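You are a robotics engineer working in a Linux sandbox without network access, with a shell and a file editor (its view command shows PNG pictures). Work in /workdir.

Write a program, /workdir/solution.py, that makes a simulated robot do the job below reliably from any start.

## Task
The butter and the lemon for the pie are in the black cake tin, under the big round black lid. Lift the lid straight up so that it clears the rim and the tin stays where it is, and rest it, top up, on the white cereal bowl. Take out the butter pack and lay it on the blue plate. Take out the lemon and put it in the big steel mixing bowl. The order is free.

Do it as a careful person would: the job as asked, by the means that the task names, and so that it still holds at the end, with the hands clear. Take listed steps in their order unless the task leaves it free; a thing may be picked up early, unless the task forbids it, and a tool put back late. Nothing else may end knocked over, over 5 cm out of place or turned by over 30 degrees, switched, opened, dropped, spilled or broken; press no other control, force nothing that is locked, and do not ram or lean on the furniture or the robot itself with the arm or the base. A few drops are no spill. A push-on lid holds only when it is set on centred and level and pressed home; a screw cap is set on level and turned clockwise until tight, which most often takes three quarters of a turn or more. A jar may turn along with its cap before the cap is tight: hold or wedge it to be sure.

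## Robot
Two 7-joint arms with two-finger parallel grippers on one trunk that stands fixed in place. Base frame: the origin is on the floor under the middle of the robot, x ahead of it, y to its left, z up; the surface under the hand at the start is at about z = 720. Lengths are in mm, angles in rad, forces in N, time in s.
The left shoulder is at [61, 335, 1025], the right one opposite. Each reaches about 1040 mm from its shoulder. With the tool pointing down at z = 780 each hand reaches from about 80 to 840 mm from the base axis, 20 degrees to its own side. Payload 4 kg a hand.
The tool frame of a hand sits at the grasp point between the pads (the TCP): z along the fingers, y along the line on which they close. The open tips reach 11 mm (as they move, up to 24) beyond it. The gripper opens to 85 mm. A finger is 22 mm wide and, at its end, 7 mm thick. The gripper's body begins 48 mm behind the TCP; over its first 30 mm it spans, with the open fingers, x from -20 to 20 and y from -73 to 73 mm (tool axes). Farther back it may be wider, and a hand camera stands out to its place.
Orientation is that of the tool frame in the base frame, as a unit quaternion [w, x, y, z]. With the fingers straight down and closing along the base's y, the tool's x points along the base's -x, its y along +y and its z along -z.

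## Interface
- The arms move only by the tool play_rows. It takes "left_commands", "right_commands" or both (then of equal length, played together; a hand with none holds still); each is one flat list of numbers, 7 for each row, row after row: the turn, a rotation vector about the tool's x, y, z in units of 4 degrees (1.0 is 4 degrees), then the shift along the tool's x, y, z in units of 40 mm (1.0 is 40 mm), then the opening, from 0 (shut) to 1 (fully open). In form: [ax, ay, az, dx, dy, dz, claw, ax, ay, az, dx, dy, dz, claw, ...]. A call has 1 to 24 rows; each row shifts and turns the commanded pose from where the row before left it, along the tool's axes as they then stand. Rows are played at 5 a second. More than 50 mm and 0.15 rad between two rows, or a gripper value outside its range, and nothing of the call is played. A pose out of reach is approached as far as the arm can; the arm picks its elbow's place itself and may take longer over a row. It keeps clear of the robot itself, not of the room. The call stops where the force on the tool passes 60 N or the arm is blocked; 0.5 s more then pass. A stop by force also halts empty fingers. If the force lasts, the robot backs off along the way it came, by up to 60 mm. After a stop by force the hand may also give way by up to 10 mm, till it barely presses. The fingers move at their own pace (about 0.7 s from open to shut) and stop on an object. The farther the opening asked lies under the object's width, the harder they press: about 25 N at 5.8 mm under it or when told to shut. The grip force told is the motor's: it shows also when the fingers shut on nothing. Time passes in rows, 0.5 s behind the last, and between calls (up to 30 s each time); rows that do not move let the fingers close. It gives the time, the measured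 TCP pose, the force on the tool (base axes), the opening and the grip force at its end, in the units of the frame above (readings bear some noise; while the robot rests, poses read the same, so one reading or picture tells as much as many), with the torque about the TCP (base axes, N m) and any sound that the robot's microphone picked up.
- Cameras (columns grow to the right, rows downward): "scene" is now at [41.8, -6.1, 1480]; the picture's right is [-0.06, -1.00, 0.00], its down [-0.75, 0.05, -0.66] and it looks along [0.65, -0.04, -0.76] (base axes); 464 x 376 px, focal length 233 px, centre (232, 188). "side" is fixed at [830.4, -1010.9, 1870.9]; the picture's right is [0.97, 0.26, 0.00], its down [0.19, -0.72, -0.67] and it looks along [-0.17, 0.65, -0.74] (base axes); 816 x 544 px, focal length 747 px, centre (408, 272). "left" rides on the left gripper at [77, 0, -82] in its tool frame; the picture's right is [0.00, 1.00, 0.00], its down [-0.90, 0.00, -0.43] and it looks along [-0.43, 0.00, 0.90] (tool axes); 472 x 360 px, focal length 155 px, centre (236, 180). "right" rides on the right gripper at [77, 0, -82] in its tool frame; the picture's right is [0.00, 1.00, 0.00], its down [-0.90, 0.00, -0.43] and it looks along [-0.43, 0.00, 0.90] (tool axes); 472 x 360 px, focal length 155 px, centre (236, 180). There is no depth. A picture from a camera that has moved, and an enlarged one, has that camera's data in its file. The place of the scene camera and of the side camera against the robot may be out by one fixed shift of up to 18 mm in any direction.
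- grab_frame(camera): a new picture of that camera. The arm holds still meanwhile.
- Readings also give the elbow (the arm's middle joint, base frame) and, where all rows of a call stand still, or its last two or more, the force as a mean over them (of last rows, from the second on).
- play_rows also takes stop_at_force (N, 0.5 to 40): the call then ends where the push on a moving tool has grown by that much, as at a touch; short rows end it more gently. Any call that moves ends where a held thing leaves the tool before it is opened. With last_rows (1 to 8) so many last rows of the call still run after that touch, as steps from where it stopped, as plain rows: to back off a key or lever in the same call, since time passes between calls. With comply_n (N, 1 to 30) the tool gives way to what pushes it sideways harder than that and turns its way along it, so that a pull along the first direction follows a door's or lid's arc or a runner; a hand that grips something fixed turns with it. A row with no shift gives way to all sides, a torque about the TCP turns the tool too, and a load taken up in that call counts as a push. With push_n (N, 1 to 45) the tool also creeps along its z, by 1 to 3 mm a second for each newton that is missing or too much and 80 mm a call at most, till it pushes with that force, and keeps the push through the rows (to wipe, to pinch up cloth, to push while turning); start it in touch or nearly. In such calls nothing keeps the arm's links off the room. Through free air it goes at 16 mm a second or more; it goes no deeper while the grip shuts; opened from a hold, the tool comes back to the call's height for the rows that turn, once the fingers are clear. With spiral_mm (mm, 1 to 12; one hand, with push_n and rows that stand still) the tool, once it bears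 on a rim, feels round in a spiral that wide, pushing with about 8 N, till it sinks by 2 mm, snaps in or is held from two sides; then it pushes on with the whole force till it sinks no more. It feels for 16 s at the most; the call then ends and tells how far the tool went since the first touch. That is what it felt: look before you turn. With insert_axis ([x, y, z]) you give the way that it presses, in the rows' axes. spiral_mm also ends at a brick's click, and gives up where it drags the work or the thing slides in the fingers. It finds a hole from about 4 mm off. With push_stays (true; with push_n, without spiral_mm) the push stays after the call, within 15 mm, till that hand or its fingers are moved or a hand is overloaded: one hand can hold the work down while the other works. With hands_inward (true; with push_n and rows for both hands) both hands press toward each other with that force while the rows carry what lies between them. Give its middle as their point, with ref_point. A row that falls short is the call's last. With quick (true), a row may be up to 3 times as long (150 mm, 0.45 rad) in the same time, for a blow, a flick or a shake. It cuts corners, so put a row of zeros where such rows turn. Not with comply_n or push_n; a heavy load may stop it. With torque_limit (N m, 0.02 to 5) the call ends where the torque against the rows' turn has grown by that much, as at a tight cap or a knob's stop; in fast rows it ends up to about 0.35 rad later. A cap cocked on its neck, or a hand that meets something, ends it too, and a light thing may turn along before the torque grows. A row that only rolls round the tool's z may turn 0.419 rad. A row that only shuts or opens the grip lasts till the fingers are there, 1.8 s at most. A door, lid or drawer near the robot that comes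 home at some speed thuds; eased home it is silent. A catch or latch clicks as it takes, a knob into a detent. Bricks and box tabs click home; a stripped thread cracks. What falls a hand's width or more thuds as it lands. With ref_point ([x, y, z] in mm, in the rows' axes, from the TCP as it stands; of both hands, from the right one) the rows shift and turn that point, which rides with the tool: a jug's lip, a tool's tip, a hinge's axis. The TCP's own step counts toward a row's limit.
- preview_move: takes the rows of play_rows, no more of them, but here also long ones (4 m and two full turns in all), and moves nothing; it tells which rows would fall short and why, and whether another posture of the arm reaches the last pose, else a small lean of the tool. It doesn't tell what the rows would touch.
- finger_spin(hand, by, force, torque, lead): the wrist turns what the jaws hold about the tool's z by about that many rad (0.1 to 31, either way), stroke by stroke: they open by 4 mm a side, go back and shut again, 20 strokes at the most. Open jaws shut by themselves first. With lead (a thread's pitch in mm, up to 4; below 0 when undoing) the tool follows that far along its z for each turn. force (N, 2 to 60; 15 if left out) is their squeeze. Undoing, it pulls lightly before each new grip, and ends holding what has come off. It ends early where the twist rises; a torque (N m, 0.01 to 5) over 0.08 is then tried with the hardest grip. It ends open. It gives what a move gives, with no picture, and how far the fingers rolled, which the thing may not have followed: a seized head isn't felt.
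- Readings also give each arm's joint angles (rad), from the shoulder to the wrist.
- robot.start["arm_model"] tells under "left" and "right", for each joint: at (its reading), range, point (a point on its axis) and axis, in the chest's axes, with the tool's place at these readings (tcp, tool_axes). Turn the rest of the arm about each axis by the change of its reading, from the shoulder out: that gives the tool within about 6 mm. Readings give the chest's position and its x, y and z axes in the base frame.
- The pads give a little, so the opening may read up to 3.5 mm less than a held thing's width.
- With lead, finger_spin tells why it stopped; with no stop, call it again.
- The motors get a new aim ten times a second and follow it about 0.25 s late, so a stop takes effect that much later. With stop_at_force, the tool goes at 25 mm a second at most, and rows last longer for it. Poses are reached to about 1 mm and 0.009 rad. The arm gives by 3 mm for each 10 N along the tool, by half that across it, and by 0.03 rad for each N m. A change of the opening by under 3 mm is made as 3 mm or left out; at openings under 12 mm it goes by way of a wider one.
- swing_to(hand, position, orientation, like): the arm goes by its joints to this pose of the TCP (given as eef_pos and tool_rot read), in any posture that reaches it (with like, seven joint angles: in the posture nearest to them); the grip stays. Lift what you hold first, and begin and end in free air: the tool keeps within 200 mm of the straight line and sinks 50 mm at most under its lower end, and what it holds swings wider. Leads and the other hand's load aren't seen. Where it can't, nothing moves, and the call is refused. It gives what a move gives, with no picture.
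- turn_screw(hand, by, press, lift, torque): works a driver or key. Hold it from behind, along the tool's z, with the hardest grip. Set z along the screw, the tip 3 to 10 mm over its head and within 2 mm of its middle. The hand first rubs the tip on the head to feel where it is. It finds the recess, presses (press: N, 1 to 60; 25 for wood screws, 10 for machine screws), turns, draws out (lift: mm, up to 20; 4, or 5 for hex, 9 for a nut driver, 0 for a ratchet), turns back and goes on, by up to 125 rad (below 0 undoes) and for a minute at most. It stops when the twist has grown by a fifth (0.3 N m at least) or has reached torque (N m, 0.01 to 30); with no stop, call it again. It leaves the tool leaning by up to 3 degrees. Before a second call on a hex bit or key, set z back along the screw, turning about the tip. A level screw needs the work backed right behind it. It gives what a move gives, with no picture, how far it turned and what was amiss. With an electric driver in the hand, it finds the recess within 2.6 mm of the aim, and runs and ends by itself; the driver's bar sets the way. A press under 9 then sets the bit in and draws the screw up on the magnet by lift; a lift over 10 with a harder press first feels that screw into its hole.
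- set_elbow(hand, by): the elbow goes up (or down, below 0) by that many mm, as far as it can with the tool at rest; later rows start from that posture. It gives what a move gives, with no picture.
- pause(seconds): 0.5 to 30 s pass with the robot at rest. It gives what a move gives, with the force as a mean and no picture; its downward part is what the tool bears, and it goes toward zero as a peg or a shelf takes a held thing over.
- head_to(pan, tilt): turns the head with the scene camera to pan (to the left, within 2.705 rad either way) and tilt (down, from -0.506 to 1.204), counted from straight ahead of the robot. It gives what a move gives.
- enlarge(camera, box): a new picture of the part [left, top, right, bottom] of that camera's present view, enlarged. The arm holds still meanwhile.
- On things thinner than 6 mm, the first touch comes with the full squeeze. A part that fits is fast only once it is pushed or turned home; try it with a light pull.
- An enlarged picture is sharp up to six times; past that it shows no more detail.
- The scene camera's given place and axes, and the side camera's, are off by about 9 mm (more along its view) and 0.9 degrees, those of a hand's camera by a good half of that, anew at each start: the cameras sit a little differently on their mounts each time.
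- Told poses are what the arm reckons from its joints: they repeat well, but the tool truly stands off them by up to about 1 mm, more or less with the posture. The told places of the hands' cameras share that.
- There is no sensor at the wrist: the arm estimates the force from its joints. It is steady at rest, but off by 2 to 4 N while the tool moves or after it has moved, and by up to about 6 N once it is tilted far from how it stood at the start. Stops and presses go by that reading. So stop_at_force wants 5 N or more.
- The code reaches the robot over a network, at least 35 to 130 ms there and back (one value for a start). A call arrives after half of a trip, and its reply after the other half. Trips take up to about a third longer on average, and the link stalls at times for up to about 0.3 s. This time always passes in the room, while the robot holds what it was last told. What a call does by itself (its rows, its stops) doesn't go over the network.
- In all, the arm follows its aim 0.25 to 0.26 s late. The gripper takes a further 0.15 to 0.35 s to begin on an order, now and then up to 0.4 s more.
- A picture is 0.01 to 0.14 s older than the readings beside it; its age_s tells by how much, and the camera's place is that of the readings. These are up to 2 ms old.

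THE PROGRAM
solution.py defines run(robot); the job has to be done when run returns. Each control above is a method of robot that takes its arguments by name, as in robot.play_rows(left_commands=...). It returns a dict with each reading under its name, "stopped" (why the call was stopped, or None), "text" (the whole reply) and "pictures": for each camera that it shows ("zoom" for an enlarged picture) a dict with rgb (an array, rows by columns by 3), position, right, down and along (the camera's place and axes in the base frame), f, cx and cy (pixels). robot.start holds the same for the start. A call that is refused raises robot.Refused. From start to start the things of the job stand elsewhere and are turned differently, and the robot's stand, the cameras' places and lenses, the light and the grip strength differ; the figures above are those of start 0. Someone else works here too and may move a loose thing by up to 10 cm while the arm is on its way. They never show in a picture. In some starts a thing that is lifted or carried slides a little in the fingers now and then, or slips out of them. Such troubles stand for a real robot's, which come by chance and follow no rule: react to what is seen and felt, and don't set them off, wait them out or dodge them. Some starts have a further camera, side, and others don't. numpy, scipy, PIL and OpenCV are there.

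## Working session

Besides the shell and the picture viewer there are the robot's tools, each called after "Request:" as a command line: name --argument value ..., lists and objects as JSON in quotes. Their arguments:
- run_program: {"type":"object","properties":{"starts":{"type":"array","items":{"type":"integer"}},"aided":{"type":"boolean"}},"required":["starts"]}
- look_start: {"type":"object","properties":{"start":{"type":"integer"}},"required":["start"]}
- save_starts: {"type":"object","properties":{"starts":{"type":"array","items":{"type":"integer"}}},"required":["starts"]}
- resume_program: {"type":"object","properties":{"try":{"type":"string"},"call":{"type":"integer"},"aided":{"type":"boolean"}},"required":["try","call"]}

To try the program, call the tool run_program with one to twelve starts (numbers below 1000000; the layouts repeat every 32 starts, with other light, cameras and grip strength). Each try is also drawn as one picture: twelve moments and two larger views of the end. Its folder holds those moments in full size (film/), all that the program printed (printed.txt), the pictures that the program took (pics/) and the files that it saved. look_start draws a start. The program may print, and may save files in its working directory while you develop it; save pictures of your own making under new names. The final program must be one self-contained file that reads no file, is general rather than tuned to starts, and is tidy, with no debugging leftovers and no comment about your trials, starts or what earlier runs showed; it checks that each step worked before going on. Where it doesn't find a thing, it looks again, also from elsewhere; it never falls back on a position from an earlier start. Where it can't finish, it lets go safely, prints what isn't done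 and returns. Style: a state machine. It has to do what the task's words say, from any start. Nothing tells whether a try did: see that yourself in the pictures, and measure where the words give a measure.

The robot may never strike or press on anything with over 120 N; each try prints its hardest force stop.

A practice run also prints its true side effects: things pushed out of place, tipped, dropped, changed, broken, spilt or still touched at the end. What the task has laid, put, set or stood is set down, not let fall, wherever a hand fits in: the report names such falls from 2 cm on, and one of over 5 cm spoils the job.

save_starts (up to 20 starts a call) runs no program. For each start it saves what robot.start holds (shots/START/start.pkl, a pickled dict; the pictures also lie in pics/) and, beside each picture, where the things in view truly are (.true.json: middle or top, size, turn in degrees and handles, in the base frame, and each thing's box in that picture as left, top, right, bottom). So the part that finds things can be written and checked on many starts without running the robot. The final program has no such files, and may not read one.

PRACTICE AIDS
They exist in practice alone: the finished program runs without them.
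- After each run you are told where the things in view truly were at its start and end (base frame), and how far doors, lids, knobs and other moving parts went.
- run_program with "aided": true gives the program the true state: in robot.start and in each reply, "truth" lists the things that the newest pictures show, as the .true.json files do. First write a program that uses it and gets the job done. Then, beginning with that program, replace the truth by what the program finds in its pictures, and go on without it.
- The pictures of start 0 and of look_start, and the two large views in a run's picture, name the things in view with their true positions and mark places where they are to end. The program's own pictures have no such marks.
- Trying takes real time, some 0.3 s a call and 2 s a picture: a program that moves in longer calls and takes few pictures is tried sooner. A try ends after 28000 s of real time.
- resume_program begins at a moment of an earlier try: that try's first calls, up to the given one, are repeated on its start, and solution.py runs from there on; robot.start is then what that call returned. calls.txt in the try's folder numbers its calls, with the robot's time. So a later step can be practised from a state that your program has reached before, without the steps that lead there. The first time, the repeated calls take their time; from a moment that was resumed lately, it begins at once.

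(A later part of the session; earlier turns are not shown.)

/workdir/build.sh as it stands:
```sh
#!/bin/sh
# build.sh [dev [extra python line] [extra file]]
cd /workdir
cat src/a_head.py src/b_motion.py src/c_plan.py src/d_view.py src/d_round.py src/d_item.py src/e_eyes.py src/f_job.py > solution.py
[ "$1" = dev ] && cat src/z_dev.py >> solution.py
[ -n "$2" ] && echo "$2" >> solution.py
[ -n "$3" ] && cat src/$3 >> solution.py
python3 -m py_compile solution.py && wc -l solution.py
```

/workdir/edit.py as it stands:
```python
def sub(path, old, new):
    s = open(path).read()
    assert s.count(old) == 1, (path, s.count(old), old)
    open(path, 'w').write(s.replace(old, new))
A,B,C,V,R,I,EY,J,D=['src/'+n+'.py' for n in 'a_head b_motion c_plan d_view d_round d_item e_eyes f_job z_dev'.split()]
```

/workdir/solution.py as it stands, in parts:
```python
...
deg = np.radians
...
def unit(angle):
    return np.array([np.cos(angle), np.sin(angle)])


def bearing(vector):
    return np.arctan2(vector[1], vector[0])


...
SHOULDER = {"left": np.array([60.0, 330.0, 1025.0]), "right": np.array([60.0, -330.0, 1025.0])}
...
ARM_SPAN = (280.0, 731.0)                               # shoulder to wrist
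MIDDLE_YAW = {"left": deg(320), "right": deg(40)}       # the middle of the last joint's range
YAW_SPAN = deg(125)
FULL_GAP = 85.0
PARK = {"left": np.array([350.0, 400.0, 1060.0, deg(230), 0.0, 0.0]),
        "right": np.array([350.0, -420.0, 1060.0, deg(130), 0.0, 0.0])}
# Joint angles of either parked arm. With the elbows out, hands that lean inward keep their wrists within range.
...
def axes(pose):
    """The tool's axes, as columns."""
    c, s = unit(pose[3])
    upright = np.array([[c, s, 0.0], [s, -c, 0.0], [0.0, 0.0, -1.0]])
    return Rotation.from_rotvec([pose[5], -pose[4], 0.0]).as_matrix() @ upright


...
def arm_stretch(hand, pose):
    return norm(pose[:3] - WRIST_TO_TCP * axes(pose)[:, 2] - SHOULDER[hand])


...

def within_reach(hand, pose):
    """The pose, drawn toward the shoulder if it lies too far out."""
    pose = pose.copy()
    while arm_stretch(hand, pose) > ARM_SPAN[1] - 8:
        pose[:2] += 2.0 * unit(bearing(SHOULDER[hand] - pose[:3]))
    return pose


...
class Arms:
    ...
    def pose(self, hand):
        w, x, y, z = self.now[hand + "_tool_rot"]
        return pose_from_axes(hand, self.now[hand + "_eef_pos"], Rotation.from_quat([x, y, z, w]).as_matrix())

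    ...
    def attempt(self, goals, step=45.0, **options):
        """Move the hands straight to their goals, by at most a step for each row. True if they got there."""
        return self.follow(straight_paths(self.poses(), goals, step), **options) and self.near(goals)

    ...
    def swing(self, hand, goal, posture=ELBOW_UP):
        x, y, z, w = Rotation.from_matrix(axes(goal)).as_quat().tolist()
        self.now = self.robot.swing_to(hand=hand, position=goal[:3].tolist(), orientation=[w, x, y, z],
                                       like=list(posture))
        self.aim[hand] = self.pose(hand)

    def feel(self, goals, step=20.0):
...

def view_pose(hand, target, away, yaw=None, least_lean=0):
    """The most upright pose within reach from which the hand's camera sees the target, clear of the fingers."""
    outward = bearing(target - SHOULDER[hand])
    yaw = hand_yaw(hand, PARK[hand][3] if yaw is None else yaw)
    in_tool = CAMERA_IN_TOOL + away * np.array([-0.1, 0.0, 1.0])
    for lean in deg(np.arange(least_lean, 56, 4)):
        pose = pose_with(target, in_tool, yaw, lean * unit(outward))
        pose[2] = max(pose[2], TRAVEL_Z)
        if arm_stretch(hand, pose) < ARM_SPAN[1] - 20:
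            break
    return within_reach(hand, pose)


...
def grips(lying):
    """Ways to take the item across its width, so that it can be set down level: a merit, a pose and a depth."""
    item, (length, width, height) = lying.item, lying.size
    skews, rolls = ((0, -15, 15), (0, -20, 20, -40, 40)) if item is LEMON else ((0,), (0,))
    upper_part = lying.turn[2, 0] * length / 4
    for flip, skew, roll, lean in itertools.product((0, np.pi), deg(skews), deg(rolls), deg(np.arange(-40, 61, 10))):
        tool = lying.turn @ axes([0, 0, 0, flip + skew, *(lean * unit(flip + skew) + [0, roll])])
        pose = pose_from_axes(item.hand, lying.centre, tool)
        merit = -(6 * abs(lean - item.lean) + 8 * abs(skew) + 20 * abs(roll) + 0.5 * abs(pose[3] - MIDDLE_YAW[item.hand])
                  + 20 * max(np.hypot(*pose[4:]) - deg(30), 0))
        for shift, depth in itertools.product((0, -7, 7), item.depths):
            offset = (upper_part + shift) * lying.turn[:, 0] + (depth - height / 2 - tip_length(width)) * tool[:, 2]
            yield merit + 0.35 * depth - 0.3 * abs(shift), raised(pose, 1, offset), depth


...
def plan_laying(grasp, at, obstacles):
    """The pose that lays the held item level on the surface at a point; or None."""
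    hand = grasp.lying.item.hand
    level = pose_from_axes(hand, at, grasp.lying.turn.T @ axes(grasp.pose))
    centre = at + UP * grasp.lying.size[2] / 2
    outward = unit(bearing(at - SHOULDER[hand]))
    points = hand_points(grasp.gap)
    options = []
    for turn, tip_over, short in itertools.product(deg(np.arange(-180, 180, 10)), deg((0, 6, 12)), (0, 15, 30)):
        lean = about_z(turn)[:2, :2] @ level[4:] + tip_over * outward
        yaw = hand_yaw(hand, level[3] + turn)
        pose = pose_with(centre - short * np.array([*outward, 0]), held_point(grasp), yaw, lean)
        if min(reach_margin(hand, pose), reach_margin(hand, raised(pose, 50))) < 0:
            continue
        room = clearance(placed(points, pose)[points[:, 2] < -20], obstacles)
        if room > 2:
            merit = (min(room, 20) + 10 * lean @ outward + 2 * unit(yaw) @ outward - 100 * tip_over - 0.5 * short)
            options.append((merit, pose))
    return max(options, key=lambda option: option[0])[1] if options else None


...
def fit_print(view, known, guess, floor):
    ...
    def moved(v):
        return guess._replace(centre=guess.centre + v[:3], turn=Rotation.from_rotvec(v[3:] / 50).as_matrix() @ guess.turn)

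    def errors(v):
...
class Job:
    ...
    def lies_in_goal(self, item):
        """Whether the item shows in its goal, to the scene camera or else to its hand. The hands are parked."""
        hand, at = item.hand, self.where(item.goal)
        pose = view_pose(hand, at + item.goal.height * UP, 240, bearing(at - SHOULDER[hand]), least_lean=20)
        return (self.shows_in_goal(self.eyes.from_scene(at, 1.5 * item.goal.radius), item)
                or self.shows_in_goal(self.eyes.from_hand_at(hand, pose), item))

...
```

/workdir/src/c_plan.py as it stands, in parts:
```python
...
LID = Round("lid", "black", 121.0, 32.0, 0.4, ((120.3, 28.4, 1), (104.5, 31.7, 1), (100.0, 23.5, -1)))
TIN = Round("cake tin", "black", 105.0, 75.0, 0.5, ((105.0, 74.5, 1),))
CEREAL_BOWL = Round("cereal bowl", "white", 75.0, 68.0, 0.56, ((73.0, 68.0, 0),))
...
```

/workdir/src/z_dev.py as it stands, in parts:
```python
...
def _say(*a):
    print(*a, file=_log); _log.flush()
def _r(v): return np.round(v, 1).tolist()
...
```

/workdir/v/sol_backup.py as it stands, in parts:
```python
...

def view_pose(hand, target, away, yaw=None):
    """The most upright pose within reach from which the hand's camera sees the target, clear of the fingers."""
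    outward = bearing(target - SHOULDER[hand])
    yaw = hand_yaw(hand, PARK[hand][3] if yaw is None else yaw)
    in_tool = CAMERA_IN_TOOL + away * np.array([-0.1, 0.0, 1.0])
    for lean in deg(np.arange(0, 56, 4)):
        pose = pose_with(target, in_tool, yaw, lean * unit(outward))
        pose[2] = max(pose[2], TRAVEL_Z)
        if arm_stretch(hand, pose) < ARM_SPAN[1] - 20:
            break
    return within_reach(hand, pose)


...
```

```bash
cd /workdir && python3 - <<'E'
from edit import *
sub(B,'''def within_reach(hand, pose):
''','''def lean_lacking(hand, pose):
    """Far out the hands should lean outward: that keeps the forearms back from what hangs over the table."""
    lean = pose[4:] @ unit(bearing(pose[:3] - SHOULDER[hand]))
    return max(deg(12) - lean, 0.0) if norm(pose[:2]) > FAR_OUT else 0.0


def within_reach(hand, pose):
''')
sub(B,'''FULL_GAP = 85.0
''','''FULL_GAP = 85.0
FAR_OUT = 650.0                                         # from the robot's axis
''')
sub(B,'''        x, y, z, w = Rotation.from_matrix(axes(goal)).as_quat().tolist()
        self.now = self.robot.swing_to(hand=hand, position=goal[:3].tolist(), orientation=[w, x, y, z],
                                       like=list(posture))
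        self.aim[hand] = self.pose(hand)
''','''        """Go by the joints. If the robot finds no way, get as near as possible and ask again from there."""
        x, y, z, w = Rotation.from_matrix(axes(goal)).as_quat().tolist()
        for _ in range(6):
            try:
                self.now = self.robot.swing_to(hand=hand, position=goal[:3].tolist(), orientation=[w, x, y, z],
                                               like=list(posture))
                break
            except self.robot.Refused:
                self.attempt({hand: goal})
        self.aim[hand] = self.pose(hand)
''')
sub(C,'def view_pose(hand, target, away, yaw=None, least_lean=0):','def view_pose(hand, target, away, yaw=None):')
sub(C,'np.arange(least_lean, 56, 4)','np.arange(0, 56, 4)')
sub(C,'if arm_stretch(hand, pose) < ARM_SPAN[1] - 20:','if arm_stretch(hand, pose) < ARM_SPAN[1] - 20 and not lean_lacking(hand, pose):')
sub(C,'''        merit = -(6 * abs(lean - item.lean) + 8 * abs(skew) + 20 * abs(roll) + 0.5 * abs(pose[3] - MIDDLE_YAW[item.hand])
                  + 20 * max(np.hypot(*pose[4:]) - deg(30), 0))
''','''        merit = -(6 * abs(lean - item.lean) + 8 * abs(skew) + 20 * abs(roll) + 25 * lean_lacking(item.hand, pose)
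                  + 20 * max(np.hypot(*pose[4:]) - deg(30), 0) + 0.5 * abs(pose[3] - MIDDLE_YAW[item.hand]))
''')
sub(C,'''            merit = (min(room, 20) + 10 * lean @ outward + 2 * unit(yaw) @ outward - 100 * tip_over - 0.5 * short)
''','''            merit = (min(room, 20) + 10 * lean @ outward + 2 * unit(yaw) @ outward - 0.5 * short - 100 * tip_over
                     - 150 * lean_lacking(hand, pose))
''')
sub(J,'bearing(at - SHOULDER[hand]), least_lean=20)','bearing(at - SHOULDER[hand]))')
sub(I,'''        return guess._replace(centre=guess.centre + v[:3], turn=Rotation.from_rotvec(v[3:] / 50).as_matrix() @ guess.turn)
''','''        turn = Rotation.from_rotvec(v[3:] / 50).as_matrix()
        return guess._replace(centre=guess.centre + v[:3], turn=turn @ guess.turn)
''')
E
./build.sh; awk 'length>120{print FILENAME": "FNR": "length}' solution.py; python3 t_lean.py | cut -c1-150; python3 -m pyflakes solution.py
```

```text
1494 solution.py
runs/031_start48 off 43 yaw 358 lean   0 firm 0 gap 76 -> yaw 358 lean  20 firm 1 gap 84 | lay yaw 350 lean [20. -3.] wrist-pole 367
runs/032_start35 off 41 yaw 360 lean   0 firm 0 gap 76 -> yaw 360 lean  10 firm 1 gap 84 | lay yaw 360 lean [10.  0.] wrist-pole 308
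runs/032_start43 off 42 yaw 360 lean   0 firm 0 gap 76 -> yaw 360 lean  20 firm 1 gap 84 | lay yaw 340 lean [19. -7.] wrist-pole 376
runs/032_start52 off 42 yaw 361 lean   0 firm 0 gap 76 -> yaw 361 lean  20 firm 1 gap 84 | lay yaw 350 lean [20. -3.] wrist-pole 350
runs/032_start56 None
runs/036_start67 off 44 yaw 361 lean   0 firm 0 gap 71 -> yaw 361 lean  10 firm 1 gap 84 | lay yaw 360 lean [10.  0.] wrist-pole 308
runs/036_start73 off 43 yaw 360 lean   0 firm 0 gap 76 -> yaw 360 lean  20 firm 1 gap 84 | lay yaw 350 lean [20. -3.] wrist-pole 329
runs/036_start75 off 42 yaw 360 lean   0 firm 0 gap 76 -> yaw 360 lean  20 firm 1 gap 84 | lay yaw 340 lean [19. -7.] wrist-pole 376
runs/036_start88 off 42 yaw 360 lean   0 firm 0 gap 76 -> yaw 360 lean  20 firm 1 gap 84 | lay yaw 350 lean [20. -3.] wrist-pole 316
runs/054_start107 off 43 yaw 361 lean   0 firm 0 gap 76 -> yaw 361 lean  20 firm 1 gap 84 | lay yaw 340 lean [19. -7.] wrist-pole 376
runs/037_start66 off 42 yaw 360 lean   0 firm 0 gap 76 -> yaw 360 lean  10 firm 1 gap 84 | lay yaw 350 lean [10. -2.] wrist-pole 379
runs/056_start74 off 41 yaw 360 lean   0 firm 0 gap 76 -> yaw 360 lean  20 firm 1 gap 84 | lay yaw 360 lean [20.  0.] wrist-pole 281
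runs/056_start79 off 42 yaw 360 lean   0 firm 0 gap 76 -> yaw 360 lean  20 firm 1 gap 84 | lay yaw 350 lean [20. -3.] wrist-pole 348
runs/037_start90 off 42 yaw 362 lean   0 firm 0 gap 76 -> yaw 362 lean  20 firm 1 gap 84 | lay yaw 360 lean [20. -0.] wrist-pole 304
runs/054_start95 off 42 yaw 360 lean   0 firm 0 gap 76 -> yaw 360 lean  20 firm 1 gap 84 | lay yaw 350 lean [20. -3.] wrist-pole 394
runs/056_start132 off 43 yaw 361 lean   0 firm 0 gap 76 -> yaw 361 lean  20 firm 1 gap 84 | lay yaw 370 lean [20.  3.] wrist-pole 273
runs/056_start141 off 43 yaw 361 lean   0 firm 0 gap 76 -> yaw 361 lean  20 firm 1 gap 84 | lay yaw 370 lean [20.  3.] wrist-pole 285
runs/054_start151 off 44 yaw 361 lean   0 firm 0 gap 71 -> yaw 361 lean  20 firm 1 gap 84 | lay yaw 350 lean [20. -3.] wrist-pole 353
runs/054_start155 off 42 yaw 361 lean   0 firm 0 gap 76 -> yaw 361 lean  20 firm 1 gap 84 | lay yaw 360 lean [20. -0.] wrist-pole 337
python3.13: No module named pyflakes
```

```bash
cd /workdir && cat > src/z_move.py <<'E'

# fault injection: spoil the noted places, as if the things had been moved
_rng2 = None
def _spoil(name, things, times=1):
    f = getattr(Job, name); left = [times]
    def g(self, *a):
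        global _rng2
        if _rng2 is None:
            _rng2 = np.random.default_rng(int(abs(self.place[TIN][0] * 1000)) + SEED)
        if left[0] > 0:
            left[0] -= 1
            off = np.array([*(unit(_rng2.uniform(0, 6.28)) * _rng2.uniform(50, 100)), 0])
            for t in (things(self)):
                if t in self.place: self.place[t] = self.place[t] + off
            _say("INJECTED move", name, [t.name for t in things(self)], _r(off))
        return f(self, *a)
    g.__name__ = name
    setattr(Job, name, g)
_spoil("take_lid", lambda s: (LID, TIN))
_spoil("lay_lid", lambda s: (CEREAL_BOWL,))
_spoil("seek_item", lambda s: (TIN,), 2)
_spoil("put_item", lambda s: (s.item.goal,), 4)
E
cat src/z_drop.py src/z_move.py > src/z_both.py; ./build.sh dev 'DROPS={"lemon":2}; SEED=1; ROWS=(0,9)' z_both.py
```

```text
1623 solution.py
```

Request:
run_program --starts '[74,95,107,151]' --aided true

```text
start 74: the program ran to its end; ended at 352 s after 203 calls; force stops 0; side effects: none; picture: runs/057_start74/film.png
truly, at the start (base frame, mm): pail lid middle [500.0, 100.0, 811.0], turned -90.0 degrees; cereal bowl middle [728.0, -134.0, 754.0], turned 171.0 degrees; side plate middle [709.0, 380.0, 730.0], turned 31.0 degrees; steel mixing bowl middle [991.0, -135.0, 782.0], turned 101.0 degrees; cake tin middle [500.0, 100.0, 757.0], turned -90.0 degrees
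truly, at the end (base frame, mm): pail lid middle [730.0, -137.0, 804.0], turned -90.0 degrees; cereal bowl middle [728.0, -134.0, 754.0], turned 171.0 degrees; butter pack middle [708.0, 378.0, 746.0], turned 0.0 degrees; side plate middle [709.0, 380.0, 730.0], turned 31.0 degrees; lemon middle [1033.0, -113.0, 757.0]; steel mixing bowl middle [990.0, -134.0, 782.0], turned 102.0 degrees
take_lid: the lid is not where it was
put_item: injected drop
put_item: injected drop
Done.

start 95: the program ran to its end; ended at 423 s after 234 calls; force stops 0; side effects: none; picture: runs/057_start95/film.png
truly, at the start (base frame, mm): pail lid middle [550.0, 150.0, 811.0], turned -90.0 degrees; cereal bowl middle [559.0, -99.0, 754.0], turned -65.0 degrees; side plate middle [810.0, 200.0, 730.0], turned -90.0 degrees; steel mixing bowl middle [955.0, -175.0, 782.0], turned -140.0 degrees; cake tin middle [550.0, 150.0, 757.0], turned -90.0 degrees
truly, at the end (base frame, mm): pail lid middle [556.0, -126.0, 804.0], turned -92.0 degrees; cereal bowl middle [559.0, -99.0, 754.0], turned -65.0 degrees; butter pack middle [812.0, 199.0, 746.0], turned -10.0 degrees; side plate middle [810.0, 200.0, 730.0], turned -90.0 degrees; lemon middle [991.0, -169.0, 752.0]; steel mixing bowl middle [957.0, -176.0, 782.0], turned -141.0 degrees; cake tin middle [550.0, 150.0, 757.0], turned -90.0 degrees
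take_lid: the lid is not where it was
put_item: injected drop
take_item: the hand cannot get round the lemon
put_item: injected drop
Done.

start 107: the program ran to its end; ended at 406 s after 238 calls; force stops 0; side effects: lemon was dropped, not set down; lemon was let fall 15 cm into its place; picture: runs/057_start107/film.png
truly, at the start (base frame, mm): pail lid middle [450.0, 100.0, 811.0], turned -90.0 degrees; cereal bowl middle [428.0, -129.0, 754.0], turned 142.0 degrees; side plate middle [710.0, 150.0, 730.0], turned -90.0 degrees; steel mixing bowl middle [806.0, -142.0, 782.0], turned -30.0 degrees; cake tin middle [450.0, 100.0, 757.0], turned -90.0 degrees
truly, at the end (base frame, mm): pail lid middle [431.0, -131.0, 804.0], turned -27.0 degrees; cereal bowl middle [428.0, -129.0, 754.0], turned 142.0 degrees; butter pack middle [449.0, 149.0, 744.0], turned 2.0 degrees; side plate middle [710.0, 150.0, 730.0], turned -90.0 degrees; lemon middle [683.0, -67.0, 748.0]; steel mixing bowl middle [807.0, -143.0, 782.0], turned -29.0 degrees; cake tin middle [450.0, 99.0, 757.0], turned -90.0 degrees
take_lid: the two hands cannot both get to the lid's place
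put_item: injected drop
take_item: the butter is not in the hand
put_item: injected drop
take_item: the hand cannot get round the butter
take_item: the hand cannot get round the lemon
take_item: the hand cannot get round the butter
take_item: the hand cannot get round the lemon
take_item: the hand cannot get round the butter
take_item: the hand cannot get round the lemon
take_item: the hand cannot get round the butter
take_item: the hand cannot get round the lemon
take_item: the hand cannot get round the butter
Not done: the lemon is not in the steel bowl; the butter is not on the plate.

start 151: the program ran to its end; ended at 571 s after 376 calls; force stops 0; side effects: none; picture: runs/057_start151/film.png
truly, at the start (base frame, mm): pail lid middle [550.0, 100.0, 811.0], turned -90.0 degrees; cereal bowl middle [694.0, -282.0, 754.0], turned -84.0 degrees; side plate middle [798.0, 206.0, 730.0], turned 12.0 degrees; steel mixing bowl middle [997.0, -167.0, 782.0], turned -54.0 degrees; cake tin middle [550.0, 100.0, 757.0], turned -90.0 degrees
truly, at the end (base frame, mm): pail lid middle [693.0, -280.0, 804.0], turned -89.0 degrees; cereal bowl middle [694.0, -282.0, 754.0], turned -84.0 degrees; butter pack middle [799.0, 207.0, 746.0], turned -10.0 degrees; side plate middle [798.0, 206.0, 730.0], turned 12.0 degrees; lemon middle [1207.0, -82.0, 748.0]; steel mixing bowl middle [997.0, -167.0, 782.0], turned -54.0 degrees
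take_lid: the lid is not where it was
put_item: injected drop
put_item: injected drop
seek_item: the lemon was not found
seek_item: the lemon was not found
seek_item: the lemon was not found
seek_item: the lemon was not found
Not done: the lemon is not in the steel bowl.
```

```bash
cd /workdir && grep -v "TRUE.*xxx" runs/057_start107/dev.txt | cut -c1-250 | sed -n 28,200p
```

```text
   find scene steel bowl ([808.3, -144.5, 720.0], 1.9, 0.87)
INJECTED move take_lid ['lid', 'cake tin'] [-36.9, -60.7, 0.0]
take_lid t=56
let_go t=56
survey t=58
   find scene lid ([450.3, 99.0, 795.0], 1.1, 0.84)
   find scene plate ([708.9, 147.4, 720.0], -0.6, 0.76)
   find scene steel bowl ([808.1, -144.2, 720.0], 1.7, 0.82)
   find scene cereal bowl ([427.9, -130.2, 720.0], 0.8, 0.94)
take_lid t=58
swing t=58
   joints [[-1.2, 0.8, -2.1, 1.8, 0.7, 1.8, 1.4], [-0.4, 0.0, -0.1, 1.8, -0.0, 1.3, 2.6]]
swing t=63
   joints [[-1.2, 0.8, -2.1, 1.8, 0.7, 1.8, 1.4], [-1.3, 0.9, -2.1, 1.8, 0.8, 1.8, 1.5]]
see_lid t=73
   find left lid ([450.3, 98.8, 795.0], -0.3, 0.92)
   find right lid ([450.7, 99.1, 795.0], 0.1, 0.92)
   -> see_lid [[450.2, 98.7, 794.7], [450.7, 99.0, 795.1]]
   follow True {'stop_at_force': 12} [('left', [450.4, 242.6, 824.5], [-0.1, -0.2, 0.1], [-0.9, 0.0, -0.2], 85.3, 0.1), ('right', [450.5, -45.0, 824.6], [0.0, 0.2, 0.2], [-0.8, -2.2, -2.3], 85.3, 0.1)] None
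see_lid t=80
   find left lid ([450.1, 97.6, 794.9], 0.5, 0.85)
   find right lid ([450.8, 98.8, 794.9], 0.1, 0.86)
   -> see_lid [[450.2, 98.2, 795.4], [450.8, 98.7, 795.0]]
   follow True {'stop_at_force': 12} [('left', [449.8, 211.8, 787.3], [-0.7, 0.3, -0.4], [-0.5, 0.8, -1.3], 85.3, 0.1), ('right', [450.6, -14.5, 787.4], [0.1, 0.0, -0.3], [-0.8, -0.6, -2.7], 85.3, 0.2)] None
holds_lid t=91
   -> holds_lid True
INJECTED move lay_lid ['cereal bowl'] [-16.0, 63.1, 0.0]
lay_lid t=91
   find scene cereal bowl ([429.6, -130.6, 720.0], -7.8, 0.91)
carry_over t=91
feasible t=91
   -> feasible True
   joints [[1.8, 0.6, 0.7, 2.2, -1.1, -0.1, 0.3], [-0.3, 1.4, -1.5, 1.0, 0.7, 1.9, 1.9]]
   -> carry_over (array([ 429.56602362, -130.56832423,  788.        ]), np.float64(1.0995574287564276))
holds_lid t=97
   -> holds_lid True
   find scene cereal bowl None
   follow True {'stop_at_force': 15} [('left', [339.9, -86.4, 784.7], [-3.2, 0.1, 0.2], [-4.2, 2.7, 0.3], 85.5, 0.1), ('right', [519.6, -176.4, 785.2], [3.6, -1.8, 0.7], [5.4, -5.6, -1.4], 85.5, 1.1)] None
   follow True {'stop_at_force': 12} [('left', [340.3, -86.3, 772.3], [-2.8, 0.2, 1.8], [-5.4, 2.4, 1.8], 85.5, 0.5), ('right', [519.7, -176.4, 771.9], [3.7, -1.8, 1.4], [4.9, -3.2, 0.6], 85.5, 0.4)] None
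see_lid t=105
   find left lid ([431.4, -132.9, 788.0], 0.7, 0.73)
   find right lid ([432.8, -132.6, 788.0], -0.6, 0.86)
   -> see_lid [[430.4, -132.2, 788.7], [432.1, -132.2, 787.4]]
   joints [[1.8, 0.3, 0.6, 2.2, -2.0, -0.4, 1.2], [-0.2, 1.3, -1.4, 0.7, 0.7, 2.1, 2.0]]
leave_lid t=112
see_lid t=112
   find left lid ([430.0, -131.8, 788.0], -0.3, 0.88)
   find right lid ([432.0, -132.7, 788.0], -0.3, 0.92)
   -> see_lid [[430.1, -131.9, 787.7], [431.8, -132.6, 787.7]]
feasible t=113
   -> feasible False
feasible t=113
   -> feasible True
swing t=117
   joints [[-0.0, -0.0, 0.2, 1.8, 0.0, 1.3, 2.5], [-1.4, 0.7, -1.9, 1.8, 0.7, 1.6, 1.7]]
swing t=123
   joints [[-0.0, -0.0, 0.2, 1.8, 0.0, 1.3, 2.5], [-0.4, 0.0, -0.1, 1.8, 0.0, 1.3, 2.6]]
INJECTED move seek_item ['cake tin'] [-22.6, -65.3, 0.0]
seek_item t=129
   TRUE  {'name': 'lemon', 'centre': [447.0, 46.0, 752.0], 'corners': [[476.0, 39.0, 754.0], [447.0, 92.0, 753.0], [419.0, 48.0, 750.0], [447.0, 7.0, 752.0]], 'top_z': 781.0}
   find right cake tin ([451.1, 99.7, 720.0], 0.0, 0.75)
   item right butter ([450.4, 138.9, 744.0], -3, [0.0, 0.0, 1.0], 62.0)
   item right lemon ([448.2, 45.7, 752.5], 90, [0.0, 0.0, 1.0], 58.0)
take_item t=134
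   grasp (86.0, 58.0, 57.0) ([448.2, 47.6, 757.9], [90.0, 0.0, -20.0], 80.0, True, [-0.0, -0.0, 5.7])
   TRUE  {'name': 'lemon', 'centre': [447.0, 46.0, 752.0], 'corners': [[476.0, 39.0, 754.0], [447.0, 92.0, 753.0], [419.0, 48.0, 750.0], [447.0, 7.0, 752.0]], 'top_z': 781.0}
   find right cake tin ([450.7, 99.4, 720.0], 0.0, 0.76)
   item right lemon ([447.8, 44.1, 752.5], 92, [0.0, 0.0, 1.0], 58.0)
   grasp (86.0, 58.0, 57.0) ([447.7, 46.0, 757.9], [91.7, 0.6, -20.0], 72.0, True, [-0.0, -0.0, 5.7])
   follow True {} [('right', [447.6, 46.6, 857.8], [-0.1, 0.6, -0.1], [0.2, -1.7, 1.7], 72.4, 0.1)] None
   follow True {'stop_at_force': 12} [('right', [447.6, 45.9, 802.5], [-0.1, -0.1, -0.4], [0.5, -0.6, 1.3], 72.4, 0.0)] None
   follow True {'stop_at_force': 12} [('right', [447.5, 46.1, 758.1], [-0.2, 0.1, 0.2], [-0.7, -1.1, 1.6], 72.4, 0.0)] None
   follow True {} [('right', [447.7, 46.5, 758.8], [0.2, 0.4, 0.7], [-1.5, -2.3, 4.1], 51.7, 27.8)] None
INJECTED move put_item ['steel bowl'] [24.3, 65.0, 0.0]
put_item t=148
   TRUE  {'name': 'lemon', 'centre': [448.0, 45.0, 912.0], 'corners': [[467.0, 17.0, 909.0], [464.0, 78.0, 914.0], [431.0, 78.0, 911.0], [429.0, 15.0, 914.0]], 'top_z': 942.0}
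   find right steel bowl ([807.0, -143.5, 720.0], 0.0, 0.64)
INJECTED drop in row 2 of 20 hand [541.9, -9.7, 919.4]
let_go t=154
   follow True {} [('right', [541.7, -9.7, 919.7], [0.0, 0.0, -0.1], [0.9, -2.3, 0.5], 85.3, 0.0)] None
survey t=156
feasible t=156
   -> feasible True
   find scene lid ([428.0, -131.7, 795.0], -3.2, 0.86)
   find scene plate ([709.2, 147.3, 720.0], -2.8, 0.86)
   find scene steel bowl ([808.2, -144.6, 720.0], 1.7, 0.83)
   find scene cake tin ([450.3, 97.3, 720.0], -2.3, 0.82)
INJECTED move seek_item ['cake tin'] [-89.3, -16.2, 0.0]
seek_item t=160
   TRUE  {'name': 'butter pack', 'centre': [449.0, 149.0, 744.0], 'size': [100.0, 62.0, 40.0], 'yaw': 2.0, 'tilt': 0, 'foot_top_z': [724.0, 764.0]}
   find left cake tin ([445.0, 98.4, 720.0], 0.0, 0.56)
   item left lemon ([472.3, 55.7, 752.5], 86, [0.0, 0.0, 1.0], 58.0)
   item left butter None
   TRUE  {'name': 'butter pack', 'centre': [449.0, 149.0, 744.0], 'size': [100.0, 62.0, 40.0], 'yaw': 2.0, 'tilt': 0, 'foot_top_z': [724.0, 764.0]}
   TRUE  {'name': 'butter pack', 'centre': [449.0, 149.0, 744.0], 'size': [100.0, 62.0, 40.0], 'yaw': 2.0, 'tilt': 0, 'foot_top_z': [724.0, 764.0]}
   TRUE  {'name': 'butter pack', 'centre': [449.0, 149.0, 744.0], 'size': [100.0, 62.0, 40.0], 'yaw': 2.0, 'tilt': 0, 'foot_top_z': [724.0, 764.0]}
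   tumbled 4 724.0 ([447.8, 151.0, 744.5], [[-1.0, -0.03, -0.01], [0.03, -1.0, -0.03], [-0.01, -0.03, 1.0]])
take_item t=178
   grasp (100.0, 62.0, 40.0) None
   grasp (40.0, 62.0, 100.0) ([476.7, 149.4, 812.5], [362.0, -29.7, 1.0], 84.0, False, [8.5, -0.0, 73.4])
   follow True {} [('left', [476.5, 146.8, 912.4], [-0.3, -1.0, -0.1], [-0.1, 0.6, -1.1], 85.3, 0.1)] None
   follow True {'stop_at_force': 12} [('left', [477.7, 147.9, 858.3], [0.9, 0.1, 0.9], [0.2, 0.9, 0.5], 85.3, 0.0)] None
   follow True {'stop_at_force': 12} [('left', [476.8, 149.7, 811.9], [0.1, 0.3, -0.6], [1.4, 0.5, 1.6], 85.3, 0.0)] None
   follow True {} [('left', [476.8, 149.7, 811.9], [0.0, 0.0, 0.0], [1.4, 0.5, 1.6], 58.4, 0.1)] None
   follow True {} [('left', [476.8, 149.7, 811.9], [0.0, 0.0, 0.0], [1.4, 0.4, 1.5], 53.2, 0.0)] None
let_go t=193
   follow True {} [('left', [476.8, 149.7, 811.9], [0.0, 0.0, 0.0], [1.4, 0.5, 1.6], 75.2, 0.1)] None
survey t=196
feasible t=197
   -> feasible True
   find scene lid ([427.9, -131.5, 795.0], -3.5, 0.87)
   find scene plate ([709.2, 147.6, 720.0], -2.8, 0.87)
   find scene steel bowl ([808.2, -144.2, 720.0], 1.9, 0.82)
   find scene cake tin ([450.4, 97.4, 720.0], -2.7, 0.84)
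seek_item t=205
   TRUE  {'name': 'lemon', 'centre': [472.0, 58.0, 753.0], 'corners': [[500.0, 55.0, 750.0], [479.0, 104.0, 750.0], [444.0, 65.0, 752.0], [466.0, 20.0, 754.0]], 'top_z': 781.0}
   find right cake tin ([451.2, 98.2, 720.0], 0.0, 0.69)
   item right butter None
   item right lemon ([472.1, 59.6, 748.5], 79, [0.0, 0.0, 1.0], 58.0)
take_item t=212
   grasp (86.0, 58.0, 57.0) ([472.0, 61.5, 753.9], [94.3, 1.5, -19.9], 67.0, True, [-0.0, -0.0, 5.7])
   TRUE  {'name': 'lemon', 'centre': [472.0, 58.0, 753.0], 'corners': [[500.0, 55.0, 750.0], [479.0, 104.0, 750.0], [444.0, 65.0, 752.0], [466.0, 20.0, 754.0]], 'top_z': 781.0}
   find right cake tin ([451.3, 98.3, 720.0], 0.0, 0.77)
   item right lemon ([473.6, 55.7, 752.5], 83, [0.0, 0.0, 1.0], 58.0)
   grasp (86.0, 58.0, 57.0) ([473.2, 58.5, 757.4], [98.2, 4.3, -29.7], 72.0, True, [-0.0, 0.0, 5.7])
   follow True {} [('right', [473.1, 58.1, 857.1], [-0.1, -0.4, -0.3], [0.5, -2.4, 1.0], 72.4, 0.2)] None
   follow True {'stop_at_force': 12} [('right', [473.4, 59.3, 802.6], [0.2, 0.8, 0.2], [0.7, -1.6, 1.9], 72.4, 0.0)] None
   follow True {'stop_at_force': 12} [('right', [473.7, 57.7, 757.3], [0.5, -0.8, -0.1], [1.1, 0.2, 0.9], 72.4, 0.0)] None
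   follow True {} [('right', [473.4, 58.5, 758.5], [-0.3, 0.8, 1.2], [-0.2, -0.2, 3.4], 52.4, 28.0)] None
INJECTED move put_item ['steel bowl'] [-64.8, 37.7, 0.0]
put_item t=227
   TRUE  {'name': 'lemon', 'centre': [474.0, 58.0, 913.0], 'corners': [[493.0, 29.0, 912.0], [479.0, 104.0, 911.0], [455.0, 87.0, 913.0], [457.0, 26.0, 912.0]], 'top_z': 942.0}
   find right steel bowl ([810.1, -144.6, 720.0], 0.0, 0.54)
INJECTED drop in row 7 of 22 hand [651.2, -61.0, 918.8]
let_go t=234
   follow True {} [('right', [651.3, -60.2, 919.2], [0.0, 0.0, 0.1], [1.0, -1.8, -1.2], 85.3, 0.0)] None
survey t=236
feasible t=236
   -> feasible True
   find scene lid ([427.9, -131.6, 795.0], -3.5, 0.87)
   find scene plate ([709.2, 147.3, 720.0], -2.4, 0.86)
   find scene steel bowl ([808.7, -145.1, 720.0], 1.5, 0.81)
   find scene cake tin ([450.2, 97.3, 720.0], -2.5, 0.83)
seek_item t=240
   TRUE  {'name': 'butter pack', 'centre': [449.0, 149.0, 744.0], 'size': [100.0, 62.0, 40.0], 'yaw': 2.0, 'tilt': 0, 'foot_top_z': [724.0, 764.0]}
   find left cake tin ([449.4, 97.9, 720.0], 0.0, 0.84)
   item left lemon None
   item left butter ([446.4, 151.6, 744.0], 3, [0.0, 0.0, 1.0], 62.0)
take_item t=249
   grasp (100.0, 62.0, 40.0) None
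let_go t=249
survey t=251
feasible t=251
   -> feasible True
   find scene lid ([427.9, -131.5, 795.0], -3.2, 0.86)
   find scene plate ([709.3, 147.6, 720.0], -2.6, 0.87)
   find scene steel bowl ([808.4, -144.8, 720.0], 2.3, 0.79)
   find scene cake tin ([450.5, 97.5, 720.0], -2.8, 0.83)
seek_item t=257
   TRUE  {'name': 'lemon', 'centre': [683.0, -67.0, 748.0], 'corners': [[709.0, -81.0, 744.0], [702.0, -25.0, 747.0], [657.0, -55.0, 744.0], [668.0, -103.0, 749.0]], 'top_z': 776.0}
   find right cake tin None
   item right butter None
   item right lemon ([686.4, -65.4, 748.5], 64, [0.0, 0.0, 1.0], 58.0)
take_item t=263
   grasp (86.0, 58.0, 57.0) None
let_go t=263
survey t=265
feasible t=265
   -> feasible True
   find scene lid ([427.9, -131.4, 795.0], -3.4, 0.87)
   find scene plate ([709.2, 147.5, 720.0], -2.3, 0.87)
   find scene steel bowl ([808.6, -145.0, 720.0], 1.2, 0.81)
   find scene cake tin ([450.3, 97.5, 720.0], -2.6, 0.84)
```

```bash
cd /workdir && cut -c1-250 runs/057_start95/dev.txt | sed -n 20,150p
```

```text
   find right lid ([550.0, 142.6, 795.0], -7.0, 0.94)
   find right lid ([555.2, 148.3, 795.0], -6.2, 0.77)
   find right lid ([552.7, 146.5, 795.0], -7.7, 0.89)
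   find right cereal bowl ([563.0, -102.2, 720.0], -11.9, 0.93)
feasible t=61
   -> feasible True
   find scene lid ([564.1, 157.7, 795.0], -2.0, 0.86)
   find scene cereal bowl ([573.4, -89.3, 720.0], -0.9, 0.95)
   misfit 0.67 {'lid': [548.8, 149.3, 795.0], 'cereal bowl': [558.0, -99.5, 720.0]}
   find scene plate ([808.0, 200.0, 720.0], -2.8, 0.67)
   find scene steel bowl ([956.5, -174.3, 720.0], -1.5, 0.8)
INJECTED move take_lid ['lid', 'cake tin'] [-80.5, -1.7, 0.0]
take_lid t=64
swing t=64
   joints [[-1.2, 0.8, -2.1, 1.8, 0.7, 1.8, 1.4], [-0.6, 0.0, -0.3, 1.8, -0.0, 1.3, 2.6]]
swing t=71
   joints [[-1.2, 0.8, -2.0, 1.8, 0.7, 1.8, 1.4], [-1.3, 0.9, -2.1, 1.8, 0.8, 1.8, 1.5]]
see_lid t=80
   find left lid ([548.3, 150.1, 795.0], 0.0, 0.91)
   find right lid ([547.6, 148.7, 795.0], -1.5, 0.85)
   -> see_lid [[548.3, 150.1, 795.0], [548.1, 149.6, 793.5]]
let_go t=81
survey t=83
feasible t=83
   -> feasible True
feasible t=83
   -> feasible True
swing t=87
   joints [[-0.4, -0.0, -0.1, 1.8, 0.0, 1.3, 2.5], [-1.3, 0.9, -2.1, 1.8, 0.8, 1.8, 1.5]]
swing t=93
   joints [[-0.4, -0.0, -0.1, 1.8, 0.0, 1.3, 2.5], [-0.4, 0.0, -0.1, 1.8, 0.0, 1.3, 2.6]]
   find scene lid ([548.7, 149.1, 795.0], -1.1, 0.82)
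   find scene plate ([807.7, 199.7, 720.0], -4.0, 0.64)
   find scene steel bowl ([955.7, -173.3, 720.0], -1.4, 0.76)
   find scene cereal bowl ([557.6, -99.9, 720.0], 1.7, 0.94)
take_lid t=99
swing t=99
   joints [[-1.2, 0.8, -2.1, 1.8, 0.7, 1.8, 1.4], [-0.4, 0.0, -0.1, 1.8, 0.0, 1.3, 2.6]]
swing t=106
   joints [[-1.2, 0.8, -2.1, 1.8, 0.7, 1.8, 1.4], [-1.3, 0.9, -2.1, 1.8, 0.8, 1.8, 1.5]]
see_lid t=116
   find left lid ([548.5, 150.1, 795.0], -0.0, 0.88)
   find right lid ([548.2, 148.7, 795.0], -1.2, 0.86)
   -> see_lid [[548.5, 150.1, 795.0], [548.2, 149.5, 793.8]]
   follow True {'stop_at_force': 12} [('left', [548.1, 293.4, 824.3], [-0.3, -0.4, 0.4], [-0.2, -1.3, 0.2], 85.3, 0.1), ('right', [548.8, 6.2, 823.9], [0.4, 0.4, 0.0], [-0.2, 2.3, 0.4], 85.3, 0.0)] None
see_lid t=124
   find left lid ([548.5, 149.2, 794.4], 1.0, 0.87)
   find right lid ([548.2, 149.8, 794.4], -0.1, 0.83)
   -> see_lid [[548.6, 150.6, 795.4], [548.2, 149.9, 794.3]]
   follow True {'stop_at_force': 12} [('left', [548.2, 262.5, 787.6], [-0.2, -0.7, 0.3], [-0.5, -1.8, -0.6], 85.3, 0.0), ('right', [548.0, 37.2, 786.8], [-0.4, -0.0, -0.5], [-0.6, 2.3, -1.0], 85.3, 0.1)] None
holds_lid t=135
   -> holds_lid True
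INJECTED move lay_lid ['cereal bowl'] [-63.8, -19.0, 0.0]
lay_lid t=135
   find scene cereal bowl ([559.5, -99.3, 720.0], -11.3, 0.93)
carry_over t=135
feasible t=135
   -> feasible True
   joints [[-0.4, 1.2, -1.4, 1.6, 0.9, 0.7, 0.5], [-0.8, 1.3, -1.5, 1.5, 0.7, 1.1, 1.1]]
   -> carry_over (array([ 559.84694161, -107.25006983,  788.        ]), np.float64(0.05235987755982989))
holds_lid t=139
   -> holds_lid True
   find scene cereal bowl None
   follow True {'stop_at_force': 15} [('left', [555.8, -7.5, 784.3], [1.0, 2.9, -0.2], [0.3, 3.8, -0.4], 85.5, 0.0), ('right', [564.8, -207.5, 784.4], [-0.1, -3.4, -0.1], [-1.4, -3.6, -0.6], 85.3, 0.3)] None
   follow True {'stop_at_force': 12} [('left', [556.4, -7.5, 772.4], [1.6, 2.9, 1.9], [-0.7, 5.0, 4.0], 85.5, 0.4), ('right', [565.3, -207.4, 772.1], [0.4, -3.3, 1.6], [-2.1, -5.1, 3.3], 85.5, 0.6)] None
see_lid t=146
   find left lid ([559.7, -107.5, 788.0], -0.1, 0.72)
   find right lid ([559.7, -108.7, 788.0], -0.5, 0.83)
   -> see_lid [[559.7, -107.6, 787.9], [559.7, -108.0, 787.5]]
   joints [[-0.5, 1.2, -1.5, 1.6, 0.8, 0.9, 0.6], [-0.8, 1.3, -1.6, 1.4, 0.6, 1.2, 1.1]]
leave_lid t=153
see_lid t=153
   find left lid ([559.9, -108.2, 788.0], 0.0, 0.87)
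   find right lid ([559.7, -109.0, 788.0], -1.1, 0.9)
   -> see_lid [[559.9, -108.1, 788.0], [559.7, -108.4, 786.9]]
feasible t=154
   -> feasible True
feasible t=154
   -> feasible True
swing t=159
   joints [[-0.4, -0.0, -0.2, 1.8, 0.0, 1.3, 2.5], [-1.3, 0.8, -2.0, 1.8, 0.7, 1.7, 1.6]]
swing t=165
   joints [[-0.4, -0.0, -0.2, 1.8, 0.0, 1.3, 2.5], [-0.5, 0.0, -0.1, 1.8, 0.0, 1.3, 2.6]]
INJECTED move seek_item ['cake tin'] [-85.4, 51.7, 0.0]
seek_item t=171
   TRUE  {'name': 'lemon', 'centre': [547.0, 96.0, 752.0], 'corners': [[576.0, 89.0, 754.0], [547.0, 142.0, 753.0], [519.0, 98.0, 750.0], [547.0, 57.0, 752.0]], 'top_z': 781.0}
   find right cake tin ([548.7, 148.6, 720.0], 0.0, 0.71)
   item right butter ([548.6, 190.3, 744.0], 1, [0.0, 0.0, 1.0], 62.0)
   item right lemon ([547.1, 94.4, 752.5], 91, [0.0, 0.0, 1.0], 58.0)
take_item t=177
   grasp (86.0, 58.0, 57.0) ([547.1, 96.4, 757.9], [91.3, 0.4, -20.0], 80.0, True, [-0.0, 0.0, 5.7])
   TRUE  {'name': 'lemon', 'centre': [547.0, 96.0, 752.0], 'corners': [[576.0, 89.0, 754.0], [547.0, 142.0, 753.0], [519.0, 98.0, 750.0], [547.0, 57.0, 752.0]], 'top_z': 781.0}
   find right cake tin ([548.7, 149.5, 720.0], 0.0, 0.78)
   item right lemon ([545.4, 97.0, 752.5], 87, [0.0, 0.0, 1.0], 58.0)
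   grasp (86.0, 58.0, 57.0) ([545.4, 98.0, 758.1], [87.2, -0.5, -10.0], 72.0, True, [-0.0, 0.0, 5.7])
   follow True {'stop_at_force': 12} [('right', [545.3, 98.2, 802.5], [-0.1, 0.2, -0.6], [0.0, 1.0, -0.5], 72.4, 0.1)] None
   follow True {'stop_at_force': 12} [('right', [545.1, 98.2, 758.0], [-0.3, 0.2, -0.1], [-1.2, 1.0, 0.9], 72.0, 0.1)] None
   follow True {} [('right', [545.5, 98.5, 759.3], [0.4, 0.3, 1.3], [-1.7, 0.5, 2.3], 51.7, 28.4)] None
INJECTED move put_item ['steel bowl'] [36.8, 39.7, 0.0]
put_item t=191
   TRUE  {'name': 'lemon', 'centre': [547.0, 95.0, 912.0], 'corners': [[564.0, 128.0, 914.0], [531.0, 128.0, 910.0], [527.0, 65.0, 914.0], [565.0, 67.0, 908.0]], 'top_z': 941.0}
   find right steel bowl None
   find scene steel bowl None
INJECTED drop in row 8 of 24 hand [790.8, -21.8, 918.5]
let_go t=200
   follow True {} [('right', [790.8, -21.9, 918.4], [0.0, 0.0, 0.0], [-1.1, 1.5, -1.0], 85.3, 0.0)] None
survey t=203
feasible t=203
   -> feasible True
   find scene lid ([556.0, -107.7, 795.0], -6.6, 0.88)
   find scene plate ([807.6, 199.8, 720.0], -3.4, 0.86)
   find scene steel bowl ([959.1, -174.5, 720.0], -2.1, 0.75)
   find scene cake tin ([548.7, 149.3, 720.0], -5.2, 0.79)
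INJECTED move seek_item ['cake tin'] [-67.6, 51.7, 0.0]
seek_item t=208
   TRUE  {'name': 'butter pack', 'centre': [550.0, 190.0, 744.0], 'size': [100.0, 62.0, 40.0], 'yaw': 0.0, 'tilt': 0, 'foot_top_z': [724.0, 764.0]}
   find left cake tin ([549.6, 149.7, 720.0], 0.0, 0.79)
   item left lemon None
   item left butter ([548.6, 191.3, 744.0], 0, [0.0, 0.0, 1.0], 62.0)
take_item t=218
   grasp (100.0, 62.0, 40.0) ([548.6, 191.3, 772.7], [360.0, 0.0, 0.0], 76.0, False, [-0.0, 0.0, 28.7])
   TRUE  {'name': 'butter pack', 'centre': [550.0, 190.0, 744.0], 'size': [100.0, 62.0, 40.0], 'yaw': 0.0, 'tilt': 0, 'foot_top_z': [724.0, 764.0]}
   find left cake tin ([548.8, 149.7, 720.0], 0.0, 0.77)
   item left butter ([548.8, 191.1, 744.0], 0, [0.0, 0.0, 1.0], 62.0)
   print left 0.98 ([548.7, 191.2, 743.7], 0, [-0.01, 0.01, 1.0], 62.0)
   grasp (100.0, 62.0, 40.0) ([548.8, 191.1, 772.7], [359.8, 0.0, 0.0], 76.0, False, [0.0, 0.0, 28.7])
   follow True {'stop_at_force': 12} [('left', [548.2, 192.7, 817.6], [-0.6, 1.6, -0.1], [1.3, -0.8, 0.6], 76.4, 0.0)] None
   follow True {'stop_at_force': 12} [('left', [549.0, 190.7, 773.0], [0.2, -0.4, 0.3], [-0.4, -0.5, -0.7], 76.4, 0.2)] None
   follow True {} [('left', [549.2, 190.6, 773.5], [0.2, -0.1, 0.5], [-0.4, -0.4, -0.4], 60.1, 13.0)] None
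shift_item t=231
   follow True {} [('left', [548.9, 190.7, 777.5], [0.1, -0.4, -1.2], [0.6, 0.5, -2.5], 60.3, 9.5)] None
```

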